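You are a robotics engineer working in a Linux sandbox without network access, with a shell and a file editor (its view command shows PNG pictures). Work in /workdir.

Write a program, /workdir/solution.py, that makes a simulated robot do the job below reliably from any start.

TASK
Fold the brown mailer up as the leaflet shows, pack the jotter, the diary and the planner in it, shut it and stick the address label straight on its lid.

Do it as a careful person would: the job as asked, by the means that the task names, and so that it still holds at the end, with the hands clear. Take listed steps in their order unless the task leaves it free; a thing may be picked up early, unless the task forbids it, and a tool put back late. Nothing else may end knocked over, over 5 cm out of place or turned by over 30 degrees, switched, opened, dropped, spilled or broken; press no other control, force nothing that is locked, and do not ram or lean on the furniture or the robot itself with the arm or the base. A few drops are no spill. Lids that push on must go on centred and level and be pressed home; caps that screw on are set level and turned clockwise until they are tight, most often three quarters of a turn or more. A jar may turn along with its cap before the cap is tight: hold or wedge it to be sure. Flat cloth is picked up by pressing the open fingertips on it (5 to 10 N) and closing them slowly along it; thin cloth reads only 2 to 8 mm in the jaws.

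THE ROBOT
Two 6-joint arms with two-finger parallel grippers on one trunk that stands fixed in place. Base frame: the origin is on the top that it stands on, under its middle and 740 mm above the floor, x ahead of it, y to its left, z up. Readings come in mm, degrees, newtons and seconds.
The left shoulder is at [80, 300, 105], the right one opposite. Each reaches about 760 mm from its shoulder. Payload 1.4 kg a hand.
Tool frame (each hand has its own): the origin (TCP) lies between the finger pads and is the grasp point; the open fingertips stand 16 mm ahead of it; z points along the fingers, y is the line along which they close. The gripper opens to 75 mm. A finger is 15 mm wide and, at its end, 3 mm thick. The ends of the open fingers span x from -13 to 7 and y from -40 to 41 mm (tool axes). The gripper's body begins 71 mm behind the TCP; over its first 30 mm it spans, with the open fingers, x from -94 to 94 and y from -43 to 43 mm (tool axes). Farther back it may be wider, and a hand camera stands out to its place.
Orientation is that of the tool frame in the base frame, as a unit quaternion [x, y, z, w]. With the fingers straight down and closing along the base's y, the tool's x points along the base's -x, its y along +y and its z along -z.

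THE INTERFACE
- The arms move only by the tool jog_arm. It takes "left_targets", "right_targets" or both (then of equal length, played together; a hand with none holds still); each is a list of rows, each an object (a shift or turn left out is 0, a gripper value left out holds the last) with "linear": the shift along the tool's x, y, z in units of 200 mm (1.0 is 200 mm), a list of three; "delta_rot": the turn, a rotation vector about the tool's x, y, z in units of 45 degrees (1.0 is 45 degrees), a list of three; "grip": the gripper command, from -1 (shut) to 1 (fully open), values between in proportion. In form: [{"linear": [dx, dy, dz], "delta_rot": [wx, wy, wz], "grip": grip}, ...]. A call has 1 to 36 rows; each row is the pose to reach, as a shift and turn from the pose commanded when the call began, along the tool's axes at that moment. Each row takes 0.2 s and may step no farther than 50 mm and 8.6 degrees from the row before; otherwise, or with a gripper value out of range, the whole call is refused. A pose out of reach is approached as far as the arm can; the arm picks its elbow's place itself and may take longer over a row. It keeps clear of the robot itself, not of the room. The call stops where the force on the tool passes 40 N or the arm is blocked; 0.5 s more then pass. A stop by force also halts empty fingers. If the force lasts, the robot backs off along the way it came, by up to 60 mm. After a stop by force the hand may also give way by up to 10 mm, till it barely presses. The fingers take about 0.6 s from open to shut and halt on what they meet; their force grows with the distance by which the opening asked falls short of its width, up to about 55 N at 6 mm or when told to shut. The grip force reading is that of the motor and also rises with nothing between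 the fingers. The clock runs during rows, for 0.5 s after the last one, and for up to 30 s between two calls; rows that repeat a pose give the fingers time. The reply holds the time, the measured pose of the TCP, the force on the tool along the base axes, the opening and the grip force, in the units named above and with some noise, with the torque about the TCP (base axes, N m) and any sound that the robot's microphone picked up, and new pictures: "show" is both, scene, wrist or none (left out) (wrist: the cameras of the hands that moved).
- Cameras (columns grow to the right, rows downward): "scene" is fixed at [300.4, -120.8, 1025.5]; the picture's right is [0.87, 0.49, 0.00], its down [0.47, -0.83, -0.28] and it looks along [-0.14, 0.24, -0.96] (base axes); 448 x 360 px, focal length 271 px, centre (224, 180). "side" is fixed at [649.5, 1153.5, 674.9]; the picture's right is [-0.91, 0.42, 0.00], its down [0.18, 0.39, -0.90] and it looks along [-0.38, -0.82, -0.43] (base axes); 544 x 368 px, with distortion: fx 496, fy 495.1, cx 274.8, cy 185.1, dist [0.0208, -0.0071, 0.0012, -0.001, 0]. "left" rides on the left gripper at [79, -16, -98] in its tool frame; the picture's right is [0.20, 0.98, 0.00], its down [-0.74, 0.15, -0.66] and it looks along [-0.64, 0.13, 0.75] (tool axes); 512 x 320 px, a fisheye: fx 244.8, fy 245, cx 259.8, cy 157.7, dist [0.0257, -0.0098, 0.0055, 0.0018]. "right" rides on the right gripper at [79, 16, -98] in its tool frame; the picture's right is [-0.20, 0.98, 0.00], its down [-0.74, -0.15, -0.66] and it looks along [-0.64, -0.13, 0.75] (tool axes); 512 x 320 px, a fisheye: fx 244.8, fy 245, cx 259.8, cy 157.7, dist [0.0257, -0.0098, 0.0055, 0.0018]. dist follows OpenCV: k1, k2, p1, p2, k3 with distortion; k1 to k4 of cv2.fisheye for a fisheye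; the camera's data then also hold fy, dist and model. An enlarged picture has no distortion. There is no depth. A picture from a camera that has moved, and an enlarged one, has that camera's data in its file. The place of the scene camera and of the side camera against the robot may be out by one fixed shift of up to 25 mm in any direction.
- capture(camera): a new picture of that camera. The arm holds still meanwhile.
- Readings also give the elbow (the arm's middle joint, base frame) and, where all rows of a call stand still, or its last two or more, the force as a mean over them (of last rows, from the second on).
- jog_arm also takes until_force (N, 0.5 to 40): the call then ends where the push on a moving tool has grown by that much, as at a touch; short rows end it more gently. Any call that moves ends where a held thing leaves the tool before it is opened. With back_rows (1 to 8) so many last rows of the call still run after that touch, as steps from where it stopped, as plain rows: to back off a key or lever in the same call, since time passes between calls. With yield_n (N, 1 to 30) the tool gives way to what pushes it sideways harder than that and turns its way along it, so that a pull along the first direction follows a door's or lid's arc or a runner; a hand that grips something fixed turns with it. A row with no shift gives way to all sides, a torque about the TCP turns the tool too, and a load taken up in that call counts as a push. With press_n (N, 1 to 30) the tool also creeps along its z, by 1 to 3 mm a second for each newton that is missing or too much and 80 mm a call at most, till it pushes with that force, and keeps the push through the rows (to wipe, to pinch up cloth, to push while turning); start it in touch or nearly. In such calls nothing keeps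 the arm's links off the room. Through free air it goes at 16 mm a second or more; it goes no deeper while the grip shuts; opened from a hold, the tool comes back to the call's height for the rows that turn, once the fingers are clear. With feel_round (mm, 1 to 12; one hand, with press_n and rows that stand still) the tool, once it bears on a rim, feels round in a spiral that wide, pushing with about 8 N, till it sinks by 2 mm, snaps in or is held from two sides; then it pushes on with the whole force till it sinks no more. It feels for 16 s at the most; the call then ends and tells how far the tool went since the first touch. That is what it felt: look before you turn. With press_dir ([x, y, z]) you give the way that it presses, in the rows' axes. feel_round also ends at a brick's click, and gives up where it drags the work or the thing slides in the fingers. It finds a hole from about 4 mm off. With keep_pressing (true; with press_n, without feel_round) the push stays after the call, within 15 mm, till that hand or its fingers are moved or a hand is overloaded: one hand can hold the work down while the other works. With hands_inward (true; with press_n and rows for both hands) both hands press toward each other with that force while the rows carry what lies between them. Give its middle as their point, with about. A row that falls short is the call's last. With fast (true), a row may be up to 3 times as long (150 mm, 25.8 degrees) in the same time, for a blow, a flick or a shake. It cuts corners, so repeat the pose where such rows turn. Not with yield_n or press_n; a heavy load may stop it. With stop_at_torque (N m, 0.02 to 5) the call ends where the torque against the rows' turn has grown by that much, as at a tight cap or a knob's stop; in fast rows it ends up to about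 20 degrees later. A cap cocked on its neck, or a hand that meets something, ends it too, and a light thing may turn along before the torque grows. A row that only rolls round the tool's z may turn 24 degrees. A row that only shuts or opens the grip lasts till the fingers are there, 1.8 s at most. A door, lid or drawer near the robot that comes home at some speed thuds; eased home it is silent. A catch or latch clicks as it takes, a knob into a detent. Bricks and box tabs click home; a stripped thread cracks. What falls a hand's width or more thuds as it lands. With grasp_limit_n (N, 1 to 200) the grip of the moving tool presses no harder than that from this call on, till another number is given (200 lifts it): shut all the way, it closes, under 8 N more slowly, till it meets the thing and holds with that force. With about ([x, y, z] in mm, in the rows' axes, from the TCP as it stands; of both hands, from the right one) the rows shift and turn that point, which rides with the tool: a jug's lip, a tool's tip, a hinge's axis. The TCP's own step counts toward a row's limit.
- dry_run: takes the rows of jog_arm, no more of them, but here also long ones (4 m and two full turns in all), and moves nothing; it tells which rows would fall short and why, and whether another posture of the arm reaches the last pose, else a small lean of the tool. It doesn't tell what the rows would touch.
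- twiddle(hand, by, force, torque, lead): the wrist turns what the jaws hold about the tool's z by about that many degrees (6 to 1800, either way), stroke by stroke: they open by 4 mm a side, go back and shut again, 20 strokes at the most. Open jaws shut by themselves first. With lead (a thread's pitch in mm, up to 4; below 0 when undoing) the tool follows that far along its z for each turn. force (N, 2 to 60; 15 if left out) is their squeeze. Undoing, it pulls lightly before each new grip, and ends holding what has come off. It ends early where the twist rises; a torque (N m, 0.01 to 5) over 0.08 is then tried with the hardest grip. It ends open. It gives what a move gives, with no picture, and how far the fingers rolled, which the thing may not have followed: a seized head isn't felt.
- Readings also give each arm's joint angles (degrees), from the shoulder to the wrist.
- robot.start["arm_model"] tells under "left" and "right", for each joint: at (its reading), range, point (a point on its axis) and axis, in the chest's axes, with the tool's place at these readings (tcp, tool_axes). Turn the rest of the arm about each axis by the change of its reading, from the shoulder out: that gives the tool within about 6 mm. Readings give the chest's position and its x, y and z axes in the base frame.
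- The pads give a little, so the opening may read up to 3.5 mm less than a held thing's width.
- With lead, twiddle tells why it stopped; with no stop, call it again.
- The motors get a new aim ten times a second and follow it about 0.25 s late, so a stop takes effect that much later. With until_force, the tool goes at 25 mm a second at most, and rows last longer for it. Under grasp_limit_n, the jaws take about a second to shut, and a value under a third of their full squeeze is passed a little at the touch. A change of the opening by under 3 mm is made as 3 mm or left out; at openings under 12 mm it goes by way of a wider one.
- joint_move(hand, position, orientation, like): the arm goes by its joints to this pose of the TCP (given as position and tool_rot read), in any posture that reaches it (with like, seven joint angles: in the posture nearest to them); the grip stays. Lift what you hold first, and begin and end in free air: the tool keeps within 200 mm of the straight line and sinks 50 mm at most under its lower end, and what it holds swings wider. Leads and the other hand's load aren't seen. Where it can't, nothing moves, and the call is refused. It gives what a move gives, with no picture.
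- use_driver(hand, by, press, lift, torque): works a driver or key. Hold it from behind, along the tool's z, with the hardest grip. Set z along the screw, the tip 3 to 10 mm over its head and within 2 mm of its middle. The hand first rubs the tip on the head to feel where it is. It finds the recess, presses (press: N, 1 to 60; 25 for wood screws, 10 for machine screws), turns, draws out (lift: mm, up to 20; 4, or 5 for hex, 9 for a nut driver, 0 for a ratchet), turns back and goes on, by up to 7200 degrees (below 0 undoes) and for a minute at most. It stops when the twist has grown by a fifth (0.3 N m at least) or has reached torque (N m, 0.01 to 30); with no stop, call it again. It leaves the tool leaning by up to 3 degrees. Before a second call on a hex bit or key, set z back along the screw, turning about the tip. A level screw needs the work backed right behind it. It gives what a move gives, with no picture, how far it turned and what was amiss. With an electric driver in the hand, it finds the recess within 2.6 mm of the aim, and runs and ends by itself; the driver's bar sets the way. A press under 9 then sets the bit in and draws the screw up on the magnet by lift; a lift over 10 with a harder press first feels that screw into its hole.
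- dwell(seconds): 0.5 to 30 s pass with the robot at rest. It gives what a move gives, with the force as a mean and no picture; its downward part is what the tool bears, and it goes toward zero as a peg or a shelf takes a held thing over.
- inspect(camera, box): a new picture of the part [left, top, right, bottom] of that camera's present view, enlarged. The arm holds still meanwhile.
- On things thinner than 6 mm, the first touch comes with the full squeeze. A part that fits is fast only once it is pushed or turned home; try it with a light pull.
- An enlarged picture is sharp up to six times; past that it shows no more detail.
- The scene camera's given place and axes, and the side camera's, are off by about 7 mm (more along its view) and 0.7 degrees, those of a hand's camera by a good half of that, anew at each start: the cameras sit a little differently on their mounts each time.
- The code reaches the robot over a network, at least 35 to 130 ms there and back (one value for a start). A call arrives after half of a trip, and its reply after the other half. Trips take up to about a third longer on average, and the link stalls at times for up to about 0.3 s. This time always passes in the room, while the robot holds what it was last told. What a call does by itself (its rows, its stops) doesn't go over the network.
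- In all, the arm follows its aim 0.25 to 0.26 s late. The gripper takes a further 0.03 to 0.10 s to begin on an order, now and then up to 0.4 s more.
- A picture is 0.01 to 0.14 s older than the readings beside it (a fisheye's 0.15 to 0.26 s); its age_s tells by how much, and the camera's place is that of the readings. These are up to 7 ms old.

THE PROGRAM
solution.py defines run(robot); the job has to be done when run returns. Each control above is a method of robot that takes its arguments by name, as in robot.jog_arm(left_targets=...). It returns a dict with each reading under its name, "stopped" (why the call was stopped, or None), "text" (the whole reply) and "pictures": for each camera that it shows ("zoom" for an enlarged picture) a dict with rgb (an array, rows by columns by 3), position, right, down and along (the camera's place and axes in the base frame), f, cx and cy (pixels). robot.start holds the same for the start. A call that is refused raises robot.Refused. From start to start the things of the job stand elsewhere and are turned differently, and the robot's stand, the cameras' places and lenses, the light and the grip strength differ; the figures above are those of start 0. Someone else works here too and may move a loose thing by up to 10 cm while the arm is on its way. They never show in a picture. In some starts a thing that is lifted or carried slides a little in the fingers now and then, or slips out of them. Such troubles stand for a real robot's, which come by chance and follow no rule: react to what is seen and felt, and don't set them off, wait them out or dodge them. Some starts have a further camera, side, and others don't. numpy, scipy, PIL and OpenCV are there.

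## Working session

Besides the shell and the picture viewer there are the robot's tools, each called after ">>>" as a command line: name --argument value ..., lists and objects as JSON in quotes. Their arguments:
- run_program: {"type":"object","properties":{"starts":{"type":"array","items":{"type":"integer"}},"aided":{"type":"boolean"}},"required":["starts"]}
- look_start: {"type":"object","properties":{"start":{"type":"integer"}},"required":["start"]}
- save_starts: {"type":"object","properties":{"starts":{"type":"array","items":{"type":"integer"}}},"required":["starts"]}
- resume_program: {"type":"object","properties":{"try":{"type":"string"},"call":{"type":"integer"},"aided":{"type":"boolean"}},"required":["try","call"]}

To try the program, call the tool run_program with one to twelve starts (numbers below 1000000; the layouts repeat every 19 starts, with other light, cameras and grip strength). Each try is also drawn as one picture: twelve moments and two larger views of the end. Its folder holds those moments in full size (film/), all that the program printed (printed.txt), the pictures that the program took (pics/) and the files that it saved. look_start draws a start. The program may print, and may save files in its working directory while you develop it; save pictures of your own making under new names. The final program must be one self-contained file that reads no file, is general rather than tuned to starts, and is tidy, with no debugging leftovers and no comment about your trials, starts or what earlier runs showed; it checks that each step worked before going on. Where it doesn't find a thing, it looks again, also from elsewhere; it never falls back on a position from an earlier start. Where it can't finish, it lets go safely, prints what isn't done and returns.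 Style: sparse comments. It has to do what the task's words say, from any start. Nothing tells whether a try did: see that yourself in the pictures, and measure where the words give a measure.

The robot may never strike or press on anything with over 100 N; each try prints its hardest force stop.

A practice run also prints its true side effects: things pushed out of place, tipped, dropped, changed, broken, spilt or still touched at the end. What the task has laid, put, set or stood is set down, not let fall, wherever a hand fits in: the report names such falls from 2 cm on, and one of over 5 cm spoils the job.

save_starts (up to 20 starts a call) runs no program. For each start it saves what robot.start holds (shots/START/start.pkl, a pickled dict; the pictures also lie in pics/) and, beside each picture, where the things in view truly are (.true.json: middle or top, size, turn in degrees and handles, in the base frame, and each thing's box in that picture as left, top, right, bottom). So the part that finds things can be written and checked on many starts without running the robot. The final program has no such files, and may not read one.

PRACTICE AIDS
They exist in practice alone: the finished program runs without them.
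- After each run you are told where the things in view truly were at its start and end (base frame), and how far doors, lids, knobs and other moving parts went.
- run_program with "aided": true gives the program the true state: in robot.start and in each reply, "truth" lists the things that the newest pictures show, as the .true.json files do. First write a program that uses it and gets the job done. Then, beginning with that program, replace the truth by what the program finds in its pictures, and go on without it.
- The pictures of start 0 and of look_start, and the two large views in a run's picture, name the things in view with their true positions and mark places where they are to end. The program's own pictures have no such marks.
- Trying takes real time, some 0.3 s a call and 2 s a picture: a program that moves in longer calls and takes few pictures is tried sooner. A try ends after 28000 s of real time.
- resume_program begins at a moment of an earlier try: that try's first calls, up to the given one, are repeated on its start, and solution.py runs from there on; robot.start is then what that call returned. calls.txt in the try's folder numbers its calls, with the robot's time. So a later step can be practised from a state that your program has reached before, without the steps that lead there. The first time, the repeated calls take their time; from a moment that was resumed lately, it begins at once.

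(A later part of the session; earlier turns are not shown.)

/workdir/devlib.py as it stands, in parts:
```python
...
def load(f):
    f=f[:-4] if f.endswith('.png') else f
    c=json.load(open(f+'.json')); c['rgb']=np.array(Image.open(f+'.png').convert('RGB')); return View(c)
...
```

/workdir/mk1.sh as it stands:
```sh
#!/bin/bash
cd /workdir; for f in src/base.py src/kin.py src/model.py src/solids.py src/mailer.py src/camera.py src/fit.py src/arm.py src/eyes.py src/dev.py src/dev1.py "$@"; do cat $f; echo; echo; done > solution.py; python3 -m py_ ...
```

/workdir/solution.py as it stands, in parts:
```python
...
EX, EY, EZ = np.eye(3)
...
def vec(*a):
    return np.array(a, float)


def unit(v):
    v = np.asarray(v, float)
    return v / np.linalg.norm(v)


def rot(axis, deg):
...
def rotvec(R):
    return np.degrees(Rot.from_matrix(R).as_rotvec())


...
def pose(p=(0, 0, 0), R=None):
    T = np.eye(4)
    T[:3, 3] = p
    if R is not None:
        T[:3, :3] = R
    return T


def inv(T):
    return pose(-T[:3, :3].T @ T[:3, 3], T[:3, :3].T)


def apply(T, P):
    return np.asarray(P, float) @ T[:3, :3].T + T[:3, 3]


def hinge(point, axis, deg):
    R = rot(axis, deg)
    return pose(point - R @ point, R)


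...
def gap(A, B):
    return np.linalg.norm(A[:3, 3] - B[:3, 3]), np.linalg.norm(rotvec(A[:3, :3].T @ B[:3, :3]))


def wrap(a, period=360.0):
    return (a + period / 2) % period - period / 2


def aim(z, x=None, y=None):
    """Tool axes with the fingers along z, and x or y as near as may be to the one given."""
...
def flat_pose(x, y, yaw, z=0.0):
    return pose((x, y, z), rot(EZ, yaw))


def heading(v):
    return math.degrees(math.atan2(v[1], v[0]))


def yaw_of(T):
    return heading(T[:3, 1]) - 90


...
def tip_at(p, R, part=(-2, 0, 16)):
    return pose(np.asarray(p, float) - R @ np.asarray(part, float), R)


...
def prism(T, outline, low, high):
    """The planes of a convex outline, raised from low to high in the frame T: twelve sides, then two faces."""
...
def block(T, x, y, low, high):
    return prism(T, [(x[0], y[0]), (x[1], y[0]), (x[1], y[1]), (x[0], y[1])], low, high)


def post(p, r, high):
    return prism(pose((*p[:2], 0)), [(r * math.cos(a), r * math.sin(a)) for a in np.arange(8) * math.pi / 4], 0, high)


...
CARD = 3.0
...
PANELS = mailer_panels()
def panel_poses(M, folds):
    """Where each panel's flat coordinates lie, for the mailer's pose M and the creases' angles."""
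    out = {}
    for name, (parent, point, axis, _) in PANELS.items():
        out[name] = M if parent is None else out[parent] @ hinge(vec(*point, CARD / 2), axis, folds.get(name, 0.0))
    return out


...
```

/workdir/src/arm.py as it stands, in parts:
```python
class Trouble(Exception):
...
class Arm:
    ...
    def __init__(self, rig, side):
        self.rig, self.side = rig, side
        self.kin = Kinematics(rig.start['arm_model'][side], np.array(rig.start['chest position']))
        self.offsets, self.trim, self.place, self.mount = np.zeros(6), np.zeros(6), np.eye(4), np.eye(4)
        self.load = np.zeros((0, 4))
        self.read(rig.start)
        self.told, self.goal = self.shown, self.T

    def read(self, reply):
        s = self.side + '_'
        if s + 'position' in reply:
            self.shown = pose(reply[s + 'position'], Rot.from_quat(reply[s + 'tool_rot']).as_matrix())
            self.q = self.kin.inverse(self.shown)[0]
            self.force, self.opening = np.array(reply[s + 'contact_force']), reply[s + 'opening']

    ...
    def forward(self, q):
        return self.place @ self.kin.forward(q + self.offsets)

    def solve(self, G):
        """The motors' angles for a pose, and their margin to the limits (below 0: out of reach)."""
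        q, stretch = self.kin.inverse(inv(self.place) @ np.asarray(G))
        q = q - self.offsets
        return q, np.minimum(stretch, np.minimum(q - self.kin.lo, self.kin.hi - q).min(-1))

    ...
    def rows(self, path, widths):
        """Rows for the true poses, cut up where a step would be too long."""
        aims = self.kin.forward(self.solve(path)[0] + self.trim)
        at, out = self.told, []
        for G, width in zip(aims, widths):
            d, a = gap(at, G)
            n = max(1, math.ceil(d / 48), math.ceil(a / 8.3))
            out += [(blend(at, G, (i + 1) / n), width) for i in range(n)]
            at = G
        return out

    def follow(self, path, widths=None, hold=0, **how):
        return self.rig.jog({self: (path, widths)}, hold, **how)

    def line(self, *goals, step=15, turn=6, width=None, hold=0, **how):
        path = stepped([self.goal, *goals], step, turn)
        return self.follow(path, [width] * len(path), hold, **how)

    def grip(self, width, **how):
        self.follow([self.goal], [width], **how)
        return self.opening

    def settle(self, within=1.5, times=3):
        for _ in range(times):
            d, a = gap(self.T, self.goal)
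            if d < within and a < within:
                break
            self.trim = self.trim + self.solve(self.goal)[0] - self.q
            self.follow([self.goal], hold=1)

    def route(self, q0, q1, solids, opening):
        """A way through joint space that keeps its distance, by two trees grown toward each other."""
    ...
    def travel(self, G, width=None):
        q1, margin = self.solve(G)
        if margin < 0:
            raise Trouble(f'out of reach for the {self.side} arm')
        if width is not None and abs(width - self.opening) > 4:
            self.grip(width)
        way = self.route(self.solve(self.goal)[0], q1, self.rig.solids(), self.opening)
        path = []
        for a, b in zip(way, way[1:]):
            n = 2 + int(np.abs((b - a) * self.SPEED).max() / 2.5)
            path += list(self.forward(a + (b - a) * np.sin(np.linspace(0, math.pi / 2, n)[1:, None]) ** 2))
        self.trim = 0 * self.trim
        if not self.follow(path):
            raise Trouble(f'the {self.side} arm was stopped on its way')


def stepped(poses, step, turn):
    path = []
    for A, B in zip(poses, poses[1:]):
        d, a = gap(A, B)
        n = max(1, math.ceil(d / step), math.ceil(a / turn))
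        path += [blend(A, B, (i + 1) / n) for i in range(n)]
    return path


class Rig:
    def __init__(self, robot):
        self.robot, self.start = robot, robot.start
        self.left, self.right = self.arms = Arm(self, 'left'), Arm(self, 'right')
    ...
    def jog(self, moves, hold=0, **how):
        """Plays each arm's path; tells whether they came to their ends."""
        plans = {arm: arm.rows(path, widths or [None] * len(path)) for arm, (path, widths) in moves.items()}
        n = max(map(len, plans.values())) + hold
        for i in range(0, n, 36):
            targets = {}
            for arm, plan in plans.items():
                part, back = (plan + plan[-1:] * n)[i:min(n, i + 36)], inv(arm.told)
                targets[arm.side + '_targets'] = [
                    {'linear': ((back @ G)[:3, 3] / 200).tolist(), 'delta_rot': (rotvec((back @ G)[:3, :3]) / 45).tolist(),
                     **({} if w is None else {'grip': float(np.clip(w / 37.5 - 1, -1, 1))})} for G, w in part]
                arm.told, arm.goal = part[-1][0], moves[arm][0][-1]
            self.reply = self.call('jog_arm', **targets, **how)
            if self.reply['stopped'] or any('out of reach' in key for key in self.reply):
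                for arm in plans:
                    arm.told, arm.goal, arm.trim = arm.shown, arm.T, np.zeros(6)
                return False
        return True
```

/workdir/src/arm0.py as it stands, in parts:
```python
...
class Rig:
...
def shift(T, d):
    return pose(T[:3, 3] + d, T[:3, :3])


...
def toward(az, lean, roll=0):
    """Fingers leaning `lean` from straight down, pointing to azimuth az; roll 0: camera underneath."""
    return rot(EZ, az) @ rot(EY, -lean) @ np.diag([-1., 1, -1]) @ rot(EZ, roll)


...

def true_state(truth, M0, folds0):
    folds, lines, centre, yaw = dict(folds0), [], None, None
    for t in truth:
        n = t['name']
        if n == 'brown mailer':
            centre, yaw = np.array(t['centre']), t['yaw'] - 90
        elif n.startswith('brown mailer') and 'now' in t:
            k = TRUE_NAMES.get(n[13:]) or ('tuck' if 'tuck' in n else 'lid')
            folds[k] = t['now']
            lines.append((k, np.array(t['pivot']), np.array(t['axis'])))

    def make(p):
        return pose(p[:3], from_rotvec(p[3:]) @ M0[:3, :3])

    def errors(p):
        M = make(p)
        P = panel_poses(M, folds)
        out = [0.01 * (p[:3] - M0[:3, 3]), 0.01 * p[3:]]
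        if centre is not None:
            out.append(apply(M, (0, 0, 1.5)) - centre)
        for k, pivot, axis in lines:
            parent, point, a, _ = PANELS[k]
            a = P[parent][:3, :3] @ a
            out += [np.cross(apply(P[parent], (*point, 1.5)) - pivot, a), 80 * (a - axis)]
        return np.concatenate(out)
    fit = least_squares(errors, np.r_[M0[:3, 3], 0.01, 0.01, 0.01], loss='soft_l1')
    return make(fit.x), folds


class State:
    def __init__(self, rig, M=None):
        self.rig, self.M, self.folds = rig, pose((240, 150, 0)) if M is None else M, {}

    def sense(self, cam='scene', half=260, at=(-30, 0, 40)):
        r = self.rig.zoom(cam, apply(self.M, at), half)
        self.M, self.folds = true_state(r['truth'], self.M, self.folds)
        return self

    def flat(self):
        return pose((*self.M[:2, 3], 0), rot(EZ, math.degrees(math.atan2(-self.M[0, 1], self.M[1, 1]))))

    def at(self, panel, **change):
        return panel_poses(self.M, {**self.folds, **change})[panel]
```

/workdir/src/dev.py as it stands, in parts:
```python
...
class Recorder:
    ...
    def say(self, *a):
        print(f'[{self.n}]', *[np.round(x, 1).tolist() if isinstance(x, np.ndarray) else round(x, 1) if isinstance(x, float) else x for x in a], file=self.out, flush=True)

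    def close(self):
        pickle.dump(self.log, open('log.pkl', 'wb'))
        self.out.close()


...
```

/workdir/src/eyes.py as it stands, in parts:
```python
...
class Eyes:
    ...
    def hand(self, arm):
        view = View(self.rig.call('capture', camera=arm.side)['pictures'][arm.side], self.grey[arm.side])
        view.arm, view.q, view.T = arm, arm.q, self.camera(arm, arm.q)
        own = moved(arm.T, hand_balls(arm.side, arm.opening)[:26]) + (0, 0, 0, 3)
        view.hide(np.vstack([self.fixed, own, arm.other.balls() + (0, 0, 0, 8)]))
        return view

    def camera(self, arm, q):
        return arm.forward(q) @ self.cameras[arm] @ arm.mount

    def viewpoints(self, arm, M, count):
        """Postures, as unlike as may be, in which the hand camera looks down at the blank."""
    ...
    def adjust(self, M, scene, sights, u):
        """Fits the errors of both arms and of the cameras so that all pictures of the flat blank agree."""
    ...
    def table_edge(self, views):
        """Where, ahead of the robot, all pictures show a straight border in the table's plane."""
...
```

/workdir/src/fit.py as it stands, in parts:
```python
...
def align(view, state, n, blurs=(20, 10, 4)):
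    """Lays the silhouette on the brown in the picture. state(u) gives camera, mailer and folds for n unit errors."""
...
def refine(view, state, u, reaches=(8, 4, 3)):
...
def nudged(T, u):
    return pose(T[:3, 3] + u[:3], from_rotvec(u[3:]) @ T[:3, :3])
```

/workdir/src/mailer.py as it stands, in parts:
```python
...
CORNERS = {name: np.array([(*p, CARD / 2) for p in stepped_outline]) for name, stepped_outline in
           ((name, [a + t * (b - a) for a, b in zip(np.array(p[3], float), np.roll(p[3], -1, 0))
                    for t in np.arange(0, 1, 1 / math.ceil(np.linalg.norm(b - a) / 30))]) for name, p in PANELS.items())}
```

```bash
cd /workdir
python3 - <<'E'
s=open('src/arm.py').read()
s=s.replace("self.offsets, self.trim, self.place, self.mount = np.zeros(6), np.zeros(6), np.eye(4), np.eye(4)","self.offsets, self.place, self.mount = np.zeros(6), np.eye(4), np.eye(4)")
s=s.replace("self.solve(path)[0] + self.trim","self.solve(path)[0]")
s=s.replace("            self.trim = self.trim + self.solve(self.goal)[0] - self.q\n            self.follow([self.goal], hold=1)","            self.told = self.shown\n            self.follow([self.goal], hold=1)")
s=s.replace("        self.trim = 0 * self.trim\n","").replace("arm.told, arm.goal, arm.trim = arm.shown, arm.T, np.zeros(6)","arm.told, arm.goal = arm.shown, arm.T")
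s=s.replace('''was stopped on its way')
''','''was stopped on its way')
        self.settle(2.5, 2)

    def eased(self, G, margin=7):
        """The pose, leaned outward about the TCP as far as the wrist needs."""
        for _ in range(3):
            over = self.solve(G)[0][3] - self.kin.hi[3] + margin
            if over > 0:
                across = unit(np.cross(G[:3, 3] - self.kin.foot, EZ))
                G = pose(G[:3, 3], rot(across, 0.8 * over) @ G[:3, :3])
        return G

    def withdraw(self, distance=50, width=None):
        self.line(self.eased(self.goal @ pose((0, 0, -distance))), width=width)
''')
s=s.replace("        way = self.route(self.solve(self.goal)[0], q1","        self.told = self.shown\n        way = self.route(self.q, q1")
open('src/arm.py','w').write(s)
E
cat > src/job.py <<'E'
SIGN = {1: '+', -1: '-'}


def panel(M, name, **folds):
    return panel_poses(M, folds)[name]


def level(M):
    return flat_pose(*M[:2, 3], yaw_of(M))


class Job(Rig):
    def __init__(self, robot):
        super().__init__(robot)
        self.eyes = Eyes(self)
        self.M, self.folds, self.edge, self.books, self.held = None, {}, None, {}, None

    def solids(self):
        I, edge = np.eye(4), self.edge or 420
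        out = [block(I, (-400, edge), (-900, 900), -40, 0), post((0, 0), 45, 1500), block(I, (-400, -70), (-900, 900), 0, 400),
               block(I, (-400, edge - 110), (-900, -320), 0, 220), block(I, (-400, edge), (-900, -170), 0, 35),
               block(I, (-400, edge), (390, 900), 0, 80)]
        out += [block(T, (-27, 27), (-43, 43), 0, 16) for T in self.books.values()]
        if self.M is not None:
            out += [prism(T, PANELS[name][3], 0, CARD) for name, T in panel_poses(self.M, self.folds).items()]
        return out

    def rest(self, arm):
        s = 1 if arm is self.left else -1
        arm.travel(pose((470, 540, 190), toward(30, 35)) if s > 0 else pose((500, -330, 190), toward(-4, 35)))

    def wait(self, seconds):
        self.call('dwell', seconds=seconds)

    def survey(self):
        """Finds the blank, then learns from it how far the arms and cameras are out."""
        eyes = self.eyes
        self.rest(self.left)
        self.find_blank()
        view = eyes.scene(apply(self.M, [(x, y, 0) for x in (-297, 124) for y in (-236, 236)]), 10)
        M = self.M
        scene = refine(view, lambda u: (nudged(view.T, u * SCENE_ERRORS), M, {}), np.zeros(6), (12, 8, 4, 3))[1]
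        sights, u = [], np.zeros(43)
        for arm in self.arms:
            for G in eyes.viewpoints(arm, M, 8):
                try:
                    arm.travel(G)
                except Trouble:
                    continue
                seen = eyes.hand(arm)

                def state(v):
                    return nudged(seen.T, v * (15, 15, 15, 4, 4, 4)), M, {}

                edges = refine(seen, state, align(seen, state, 6))[1]
                if edges.good > max(70, 0.7 * edges.expected):
                    sights.append(edges)
            self.rest(arm)
        u, self.M = eyes.adjust(M, scene, sights, u)
        for arm in self.arms:
            arm.goal = arm.T
        for e in sights:
            e.view.T = eyes.camera(e.view.arm, e.view.q)
        self.edge = eyes.table_edge([e.view for e in sights])
        self.note('calibration', len(sights), u[:34].reshape(2, -1) * ARM_ERRORS, self.edge)

    def find_blank(self):
        view = self.eyes.scene()
        best = None
        for yaw in (-25, 0, 25):
            def state(u):
                return view.T, flat_pose(*(vec(230, 170, yaw) + u * (80, 80, 20))), {}
            u, edges = refine(view, state, align(view, state, 3, (10, 4)), (6, 4))
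            if best is None or edges.good > best[0]:
                best = edges.good, state(u)[1]
        self.M = best[1]

    def book_grasp(self, arm, T):
        """The better of the two ways to take a book across its width."""
        grasps = [T @ pose((0, 0, 19), toward(az, 0)) for az in (90, -90)]
        return max(grasps, key=lambda G: arm.solve(G)[1] - abs(arm.solve(G)[0][5]) / 10)

    def carry_book(self, arm, name, target, height):
        G = self.book_grasp(arm, self.books[name])
        hold = inv(self.books[name]) @ G
        arm.travel(arm.eased(shift(G, (0, 0, 55))), 75)
        arm.line(G)
        arm.grip(0)
        end = max((target @ flat_pose(0, 0, a) @ hold for a in (0, 180)), key=lambda P: arm.solve(P)[1])
        up = [arm.eased(shift(P, (0, 0, height + 19 - P[2, 3]))) for P in (G, end)]
        arm.line(up[0])
        self.books[name] = target
        arm.follow(list(arm.forward(np.linspace(arm.solve(up[0])[0], arm.solve(up[1])[0], 25))))
        arm.line(end, step=10)
        arm.grip(66)
        arm.withdraw(55)

    def clear_table(self):
        self.find_books()
        spots = [flat_pose(self.edge - 55, y, 90) for y in (-480, -395, -310)]
        for name, T in list(self.books.items()):
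            if apply(T, [(x, y, 0) for x in (-27, 27) for y in (-43, 43)])[:, 1].max() > -190:
                self.carry_book(self.right, name, spots.pop(0), 45)
        self.rest(self.right)

    def slide_blank(self):
        """Draws the flat blank forward with the fingertips until the front wall juts over the table's edge."""
        arm, target = self.left, flat_pose(0, 150, -22)
        target[0, 3] = self.edge + 34 - apply(target, (124, -72, 0))[0]
        for _ in range(5):
            self.look()
            off = apply(self.M, (124, -72, 0)) - apply(target, (124, -72, 0))
            if abs(off[0]) < 6 and abs(off[1]) < 20 and abs(yaw_of(self.M) - yaw_of(target)) < 4:
                return
            hold = pose((-10, 0, CARD + 16), toward(0, 0))
            arm.travel(arm.eased(shift(self.M @ hold, (0, 0, 35))), 75)
            arm.line(shift(self.M @ hold, (0, 0, 1)), step=10)
            path = [arm.goal] * 6 + stepped([arm.goal, shift(target @ hold, (0, 0, 1))], 8, 2)
            arm.follow(path, hold=3, press_n=5)
            arm.line(shift(arm.goal, (0, 0, 45)))
            self.rest(arm)
        raise Trouble('the blank does not follow the fingers')

    def raise_front(self):
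        arm, M = self.right, self.M
        hold = pose((112, -72, CARD / 2), aim(rot(EZ, 133) @ EX, y=EZ))

        def at(a):
            return shift(panel(M, 'front', front=a) @ hold, (0, 0, min(4, a / 15)))

        arm.travel(at(25) @ pose((0, 0, -45)), 75)
        arm.line(at(25), step=10)
        if arm.grip(0) < 1:
            raise Trouble('the front wall is not between the fingers')
        arm.follow([at(a) for a in range(30, 121, 5)], hold=15)
        arm.follow([at(a) for a in range(115, 69, -5)])
        arm.grip(50)
        arm.withdraw()
        self.folds['front'] = 63
        self.rest(arm)

    def take_front(self, y, lean, angle):
        """The left hand takes the front wall from above; self.held is its pose on that wall."""
        arm, M = self.left, level(self.M)
        self.held = pose((104, y, CARD / 2), aim(rot(EZ, 180 + np.sign(y) * lean) @ EX, x=np.sign(y) * EY))
        G = panel(M, 'front', front=angle) @ self.held
        slack = (panel(M, 'front', **self.folds) @ self.held - G)[:3, 3] * (1, 1, 0)
        G = shift(G, slack)
        arm.travel(arm.eased(G @ pose((0, 0, -55))), 60)
        arm.line(G, step=10)
        if arm.grip(0) < 1:
            raise Trouble('the front wall is not between the fingers')
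        self.M, self.folds['front'] = shift(M, slack), angle

    def holder_pose(self, M, angle=None):
        return panel(M, 'front', front=self.folds['front'] if angle is None else angle) @ self.held

    def move_box(self, *goals, lift=2):
        path = stepped([self.M, *goals], 10, 4)
        self.left.follow([shift(self.holder_pose(M), (0, 0, lift)) for M in path] + [self.holder_pose(path[-1])], hold=1)
        self.M = goals[-1]

    def let_go(self):
        self.left.grip(50)
        self.left.withdraw(55)
        self.held = None

    def set_front(self):
        self.look('front')
        self.take_front(45, 12, 80)
        self.move_box(flat_pose(340, 120, 0))
        self.left.follow([shift(self.holder_pose(self.M, a), (0, 0, 2)) for a in range(85, 146, 5)])
        self.wait(25)
        self.left.follow([shift(self.holder_pose(self.M, a), (0, 0, 2)) for a in range(140, 84, -5)])
        self.folds['front'] = 85

    def raise_back(self):
        arm, M = self.right, level(self.M)
        self.move_box(M @ hinge(vec(0, 236, 0), -EX, 20), lift=0)
        self.look(tilted=True)
        hold = pose((-99, -133, CARD / 2), aim(rot(EZ, 67) @ EX, x=EX))
        G = panel(self.M, 'back ear-', **self.folds) @ hold
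        arm.travel(G @ pose((0, 0, -45)), 55)
        arm.line(G, step=10)
        if arm.grip(0) < 1:
            raise Trouble('the back ear is not between the fingers')
        self.let_go()
        self.rest(self.left)

        def box(t, pitch):
            return M @ flat_pose(-60 * t, 0, -12 * t) @ hinge(vec(59, 0, 0), EY, pitch)

        def at(a, t, pitch):
            return panel(box(t, pitch), 'back', back=a) @ hold

        arm.line(at(0, 0, 34), step=8, turn=4)
        arm.follow([at(a, min(1, a / 70), np.interp(a, (0, 90), (34, 23))) for a in range(5, 146, 5)], hold=1)
        self.M, self.folds['back'] = box(1, 23), 140
        self.look('back', tilted=True)
        self.wait(30)
        arm.follow([at(a, 1, np.interp(a, (80, 110), (9, 23))) for a in range(140, 79, -5)], hold=1)
        arm.grip(40)
        arm.withdraw()
        self.M, self.folds['back'] = box(1, 0), 78
        self.rest(arm)

    def hold_for(self, s):
        self.look('front', 'back', 'lid')
        if s > 0:
            self.take_front(72, 15, 85)
            self.move_box(flat_pose(275, 150, -110))
            self.let_go()
            self.look('front', 'back', 'lid')
        self.take_front(-s * 72, 15, 85)
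        self.move_box(flat_pose(260, 150, -30) if s < 0 else flat_pose(275, 150, 170))
        self.left.settle()
        self.left.line(shift(self.left.goal, (0, 0, -2)))

    def fold_ear(self, s, end):
        arm, name, back = self.right, f'{end} ear{SIGN[s]}', end == 'back'
        self.look('back', 'lid')

        def at(a):
            k = max(a, 0) / 140
            az, lean, roll, width = (100 - 4 * k, 60 - 15 * k, 55 * k - 25, 70 - 32 * k) if back else (80, 45, 0, 0)
            R = toward(-s * az, lean, -s * roll)
            p = apply(panel(self.M, name, **{**self.folds, name: a}), (-96 if back else 92, s * 134, -4))
            return tip_at(p, self.M[:3, :3] @ R, (-2, -np.sign(R[0, 1]) * width / 2, 16)), width

        G, width = at(-25)
        arm.travel(G @ pose((0, 0, -55)), width)
        arm.line(G, step=10)
        arm.follow(*map(list, zip(*(at(a) for a in range(-15, 146, 8)))), hold=1)
        self.wait(4)
        arm.follow(*map(list, zip(*(at(a) for a in range(135, 44, -15)))))
        arm.withdraw(70)
        self.folds[name] = 85
        self.look(name)

    def roll_side(self, s):
        arm, M, tag = self.right, level(self.M), SIGN[s]

        def at(u, z, lean, width):
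            R = rot(EX, -s * lean) @ rot(EY, 30) @ aim(-EZ, x=EX)
            return M @ tip_at((6, s * (98 + u), z), R, (-2, -s * np.sign(R[1, 1]) * width / 2, 16))

        def rolled(phi):
            c, n = math.cos(math.radians(phi)), math.sin(math.radians(phi))
            inner = vec(-6.5 * phi / 180, 66.8) + 42 * vec(-n, c) + 1.5 * vec(c, n)
            span = inner - vec(1.5, np.interp(phi, (45, 90, 135, 180), (45, 42, 33, 24.8)))
            width = float(np.linalg.norm(span))
            return at(*inner, min(58, heading(span * (-1, 1))), width), width

        pressed = self.left.goal
        tilted = M @ hinge(vec(0, -s * (236 if s < 0 else 100), 0), s * EX, 11)
        self.left.line(tilted @ inv(M) @ shift(pressed, (0, 0, 2)), step=6)
        self.M = tilted
        arm.travel(at(170, 60, 58, 0), 0)
        arm.line(at(165, 36, 58, 0), at(100, 34, 58, 0), step=10)
        self.left.line(pressed, step=6)
        self.M = M
        arm.follow([at(105 * math.cos(a), 105 * math.sin(a), 60 - 6 * a, 0) for a in np.radians(range(23, 96, 6))], hold=1)
        self.folds['outer' + tag] = 88
        self.look('outer' + tag)
        widths = [10, 20, 30, 40, 50, 58, 58]
        arm.follow([at(-9, 104, 50 + w / 8, w) for w in widths], widths)
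        arm.follow(*map(list, zip(*(rolled(phi) for phi in range(20, 181, 5)))), hold=2)
        self.look('outer' + tag)
        arm.grip(0, hold=3)
        self.folds.update({'outer' + tag: 90, 'top' + tag: 90, 'inner' + tag: 90, 'front': 88, 'back': 88})
        arm.grip(40)
        arm.withdraw(70)
        self.let_go()
        self.look('back', 'lid')

    def steps(self):
        yield self.survey,
        yield self.clear_table,
        yield self.slide_blank,
        yield self.raise_front,
        yield self.set_front,
        yield self.raise_back,
        for s in (-1, 1):
            yield self.hold_for, s
            yield self.fold_ear, s, 'back'
            yield self.fold_ear, s, 'front'
            yield self.roll_side, s
E
cat > src/dev2.py <<'E'
import base64, traceback
TRUE_NAMES = {'front wall': 'front', 'back wall': 'back', 'lid': 'lid', 'tuck': 'tuck', 'lid tuck': 'tuck', 'tuck flap': 'tuck'}
for _w, _s in (('right', '+'), ('left', '-')):
    for _a, _b in (('front ear', 'front ear'), ('back ear', 'back ear'), ('outer wall', 'outer'), ('wall top', 'top'), ('inner wall', 'inner'), ('lid wing', 'wing')):
        TRUE_NAMES[f'{_w} {_a}'] = _b + _s
''' + open('old/src3/arm0.py').read().split('def true_state')[1]
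E
python3 - <<'E'
s=open('src/dev2.py').read().split("''' + open")[0]
old=open('old/src3/arm0.py').read()
s+='\n\n'+old[old.index('def true_state'):old.index('class State')].replace("return make(fit.x), folds","return make(fit.x), folds, [l[0] for l in lines]")
s+='''
def brief(folds, names=None):
    return ' '.join(f"{''.join(w[0] for w in k.split())}{k[-1] if k[-1] in '+-' else ''}={v:.0f}".replace('t=', 'tk=') for k, v in folds.items() if abs(v) > 2 and (names is None or k in names))


def where(M):
    tilt = rotvec(level(M)[:3, :3].T @ M[:3, :3])
    return f'({M[0, 3]:.0f},{M[1, 3]:.0f},{M[2, 3]:.0f}) {wrap(yaw_of(M)):.0f} t{tilt[0]:.0f},{tilt[1]:.0f}'


class DevJob(Job):
    def __init__(self, robot):
        self.say, self.shots, self.gauge = robot.say, [], np.eye(4)
        super().__init__(robot)

    def note(self, *a):
        self.say('#', *a)

    def call(self, name, **kw):
        r = super().call(name, **kw)
        if r.get('truth'):
            self.truth = r['truth']
        if name in ('jog_arm', 'joint_move'):
            extra = {k[:20]: str(v)[:90] for k, v in r.items() if not k.startswith(('left_', 'right_', 'chest', 'text', 'truth', 'pictures', 'clock', 'left joints', 'right joints')) and v}
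            for h in self.arms:
                if h.side + '_targets' in kw or kw.get('hand') == h.side:
                    self.say('!' if extra else h.side[0], r['clock'], np.round(h.T[:3, 3]).astype(int), 'e', np.round(h.T[:3, 3] - h.goal[:3, 3]).astype(int), round(gap(h.T, h.goal)[1]), 'F', np.round(h.force).astype(int), 'o', h.opening, extra or '')
        return r

    def thing(self, name):
        return next((t for t in self.truth if t['name'] == name), None)

    def survey(self):
        super().survey()
        self.eyes.scene()
        t = self.thing('brown mailer')
        self.gauge = self.M @ inv(flat_pose(*t['centre'][:2], t['yaw'] - 90))
        self.note('gauge', where(self.gauge))

    def find_books(self):
        self.eyes.scene()
        for n in ('jotter', 'diary', 'planner'):
            t = self.thing(n)
            self.books[n] = self.gauge @ flat_pose(*t['centre'][:2], t['yaw'], t['centre'][2] - 8)

    def look(self, *free, tilted=False):
        P = np.vstack([apply(T, CORNERS[n]) for n, T in panel_poses(self.M, self.folds).items()])
        view = self.eyes.scene(P)
        before = self.M, dict(self.folds)
        M, folds, names = true_state(self.truth, inv(self.gauge) @ self.M, self.folds)
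        self.M, self.folds = self.gauge @ M, folds
        self.note('look', self.robot.n + OFFSET + 1, 'was', where(before[0]), 'is', where(self.M), brief(folds, names))
        self.shots.append(dict(n=self.robot.n + OFFSET + 1, stage=self.stage, T=view.T, clear=np.packbits(view.clear > .5), grey=self.eyes.grey['scene'], before=before, M=self.M, folds=dict(folds), names=names, free=free, tilted=tilted))

    KEEP = ('offsets', 'place', 'mount', 'told', 'goal', 'load', 'shown', 'q', 'opening', 'force')

    def state(self):
        own = {k: v for k, v in self.__dict__.items() if k not in ('robot', 'start', 'left', 'right', 'arms', 'eyes', 'say', 'shots', 'reply', 'truth')}
        return pickle.dumps((own, [{k: getattr(a, k) for k in self.KEEP} for a in self.arms], self.eyes.scene_fix))

    def restore(self, data):
        own, arms, self.eyes.scene_fix = pickle.loads(data)
        self.__dict__.update(own)
        for a, d in zip(self.arms, arms):
            a.__dict__.update(d)


def run(robot):
    rec = Recorder(robot)
    saved, job = {}, None
    if RESUME:
        rec.start = pickle.loads(base64.b64decode(FIRST))
        for p in rec.start['pictures'].values():
            p['rgb'] = cv2.imdecode(p['rgb'], 1)
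    try:
        job = DevJob(rec)
        if RESUME:
            job.restore(base64.b64decode(RESUME))
        for i, (step, *args) in enumerate(job.steps()):
            if i < BEGIN:
                continue
            saved[i] = (rec.n + OFFSET, job.state())
            if i >= END:
                break
            job.stage = step.__name__ + str(args or '')
            rec.say('#### stage', i, job.stage)
            step(*args)
        else:
            saved[i + 1] = (rec.n + OFFSET, job.state())
    except Exception:
        rec.say('#', traceback.format_exc()[-500:])
        print('EXC')
    finally:
        first = {k: v for k, v in rec.start.items() if k != 'truth'}
        first['pictures'] = {c: {**p, 'rgb': cv2.imencode('.jpg', np.asarray(p['rgb']))[1]} for c, p in first['pictures'].items()}
        pickle.dump((saved, first, job.shots if job else []), open('ck.pkl', 'wb'))
        rec.close()
'''
open('src/dev2.py','w').write(s)
s=open('src/dev.py').read()
s=s.replace("print(f'[{self.n}]'","print(f'[{self.n + OFFSET}]'")
open('src/dev.py','w').write(s)
E
cat > mk.py <<'E'
"""mk.py [end] | mk.py run begin [end] : dev build"""
import sys,pickle,base64,glob,py_compile
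a=sys.argv[1:]
head='RESUME=FIRST=None; OFFSET=BEGIN=0; END=%d\n'%(int(a[0]) if len(a)==1 else 99)
if len(a)>=2:
    d=sorted(glob.glob(f'runs/{a[0]}*'))[-1]; saved,first,_=pickle.load(open(d+'/ck.pkl','rb')); n,state=saved[int(a[1])]
    head=f'RESUME={base64.b64encode(state)!r}\nFIRST={base64.b64encode(pickle.dumps(first))!r}\nOFFSET={n}; BEGIN={a[1]}; END={a[2] if len(a)>2 else 99}\n'
    print('try',d[5:],'call',n)
open('solution.py','w').write(head+'\n\n'.join(open(f'src/{f}.py').read() for f in 'base kin solids mailer camera fit arm eyes job dev dev2'.split()))
py_compile.compile('solution.py',doraise=True)
E
cat > lg.sh <<'E'
#!/bin/bash
# lg.sh [run] : notes and stops of a run
cd /workdir; for d in $(ls -d runs/${1:-$(ls runs | sort -V | tail -1 | cut -c1-3)}*); do echo $d; grep -v '^\[[0-9]*\] [lr] ' $d/log.txt | cut -c1-${W:-230}; done
E
chmod +x lg.sh; python3 mk.py 6
```

```text
(no output)
```

>>> run_program --starts '[1]' --aided true

```text
start 1: the program ran to its end; ended at 58 s after 25 calls; force stops 0; side effects: none; picture: runs/025_start1/film.png
truly, at the start (base frame, mm): brown mailer middle [240.0, 153.0, 2.0], turned 84.0 degrees; jotter middle [303.0, -129.0, 8.0], turned 105.0 degrees; brown mailer inside top [236.0, 154.0, 3.0], turned 84.0 degrees; diary middle [193.0, -196.0, 8.0], turned 93.0 degrees; planner middle [83.0, -112.0, 8.0], turned 106.0 degrees; address label middle [217.0, 475.0, 75.0], turned 107.0 degrees; brown mailer right front ear middle [341.0, 265.0, 2.0], turned to -0.0 degrees (shut 90.0, open 0.0); spare roller middle [258.0, -350.0, 17.0], turned 90.0 degrees; brown mailer right wall top middle [256.0, 319.0, 2.0], turned to 0.0 degrees (shut 90.0, open 0.0); brown mailer right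 outer wall middle [253.0, 284.0, 2.0], turned to -0.0 degrees (shut 90.0, open 0.0); brown mailer right inner wall middle [259.0, 354.0, 2.0], turned to 0.0 degrees (shut 90.0, open 0.0); brown mailer front wall middle [331.0, 144.0, 2.0], turned to 0.0 degrees (shut 90.0, open 0.0); brown mailer right back ear middle [162.0, 283.0, 2.0], turned to 0.0 degrees (shut 90.0, open 0.0); nylon spacer middle [198.0, -500.0, 122.0], turned 90.0 degrees; rubber roller middle [198.0, -500.0, 145.0], turned 90.0 degrees; worn roller middle [198.0, -500.0, 99.0], turned 90.0 degrees
truly, at the end (base frame, mm): brown mailer middle [240.0, 153.0, 2.0], turned 84.0 degrees; jotter middle [303.0, -129.0, 8.0], turned 105.0 degrees; brown mailer inside top [236.0, 154.0, 3.0], turned 84.0 degrees; diary middle [193.0, -196.0, 8.0], turned 93.0 degrees; planner middle [83.0, -112.0, 8.0], turned 106.0 degrees; address label middle [217.0, 475.0, 75.0], turned 107.0 degrees; spare roller middle [258.0, -350.0, 17.0], turned 90.0 degrees; nylon spacer middle [198.0, -500.0, 122.0], turned 90.0 degrees; rubber roller middle [198.0, -500.0, 145.0], turned 90.0 degrees; worn roller middle [198.0, -500.0, 99.0], turned 90.0 degrees; steel collar middle [198.0, -500.0, 167.0], turned 90.0 degrees; bronze bush middle [198.0, -500.0, 178.0], turned 90.0 degrees; nylon spacer middle [198.0, -500.0, 76.0], turned 90.0 degrees; rubber roller middle [198.0, -500.0, 53.0], turned 90.0 degrees; brown mailer right inner wall middle [259.0, 354.0, 2.0], turned to 0.0 degrees (shut 90.0, open 0.0); brown mailer left inner wall middle [220.0, -48.0, 2.0], turned to 0.0 degrees (shut 90.0, open 0.0)
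truly, parts that move: brown mailer right front ear turns from 90 (shut) to 0 (open) degrees: -0 at the start, -0 to -0 on the way, -0 at the end; brown mailer right wall top turns from 90 (shut) to 0 (open) degrees: 0 at the start, 0 to 0 on the way, 0 at the end; brown mailer right outer wall turns from 90 (shut) to 0 (open) degrees: -0 at the start, -0 to -0 on the way, -0 at the end; brown mailer right inner wall turns from 90 (shut) to 0 (open) degrees: 0 at the start, 0 to 0 on the way, 0 at the end; brown mailer front wall turns from 90 (shut) to 0 (open) degrees: 0 at the start, 0 to 0 on the way, 0 at the end; brown mailer right back ear turns from 90 (shut) to 0 (open) degrees: 0 at the start, 0 to 0 on the way, 0 at the end; brown mailer left inner wall turns from 90 (shut) to 0 (open) degrees: 0 at the start, 0 to 0 on the way, 0 at the end; brown mailer left front ear turns from 90 (shut) to 0 (open) degrees: -0 at the start, -0 to -0 on the way, -0 at the end
EXC
```

```bash
cd /workdir; ./lg.sh
```

```text
runs/025_start1
[0] #### stage 0 survey
[25] #  line 1194, in survey
    super().survey()
    ~~~~~~~~~~~~~~^^
  File "solution.py", line 832, in survey
    for G in eyes.viewpoints(arm, M, 8):
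             ~~~~~~~~~~~~~~~^^^^^^^^^^^
  File "solution.py", line 746, in viewpoints
    picked.append(q[np.linalg.norm((q[:, None] - picked) * (2, 1, 1, 1, 1, 0.5), axis=2).min(1).argmax()])
                    ~~~~~~~~~~~~~~~~~~~~~~~~~~~~~~~~~~~~~~~~~~~~~~~~~~~~~~~~~~~~~~~~~~~~~~~~~~~~~~~~~~^^
ValueError: attempt to get argmax of an empty sequence
```

```bash
cd /workdir && ls && wc -l src/*
```

```text
__pycache__
d1.py
d2.py
d2lib.py
d3.py
d4.py
d5.py
design.py
devlib.py
exp
last.sh
lg.sh
mk.py
mk0.sh
mk1.sh
mont.py
old
pics
runs
shots
solution.py
src
srch.py
start0
t_adj.py
t_cal.py
t_cal2.py
t_cal3.py
t_cal4.py
t_cal5.py
t_cal6.py
t_col.py
t_fit.py
t_grip.py
t_ik.py
t_kin.py
t_rect.py
t_route.py
v
  189 src/arm.py
  224 src/arm0.py
  104 src/base.py
   57 src/camera.py
   73 src/clear.py
   46 src/dev.py
   38 src/dev1.py
  133 src/dev2.py
   91 src/eyes.py
  128 src/fit.py
  287 src/job.py
   62 src/kin.py
   85 src/mailer.py
    1 src/model.py
   43 src/oldkin.py
   54 src/solids.py
 1615 total
```

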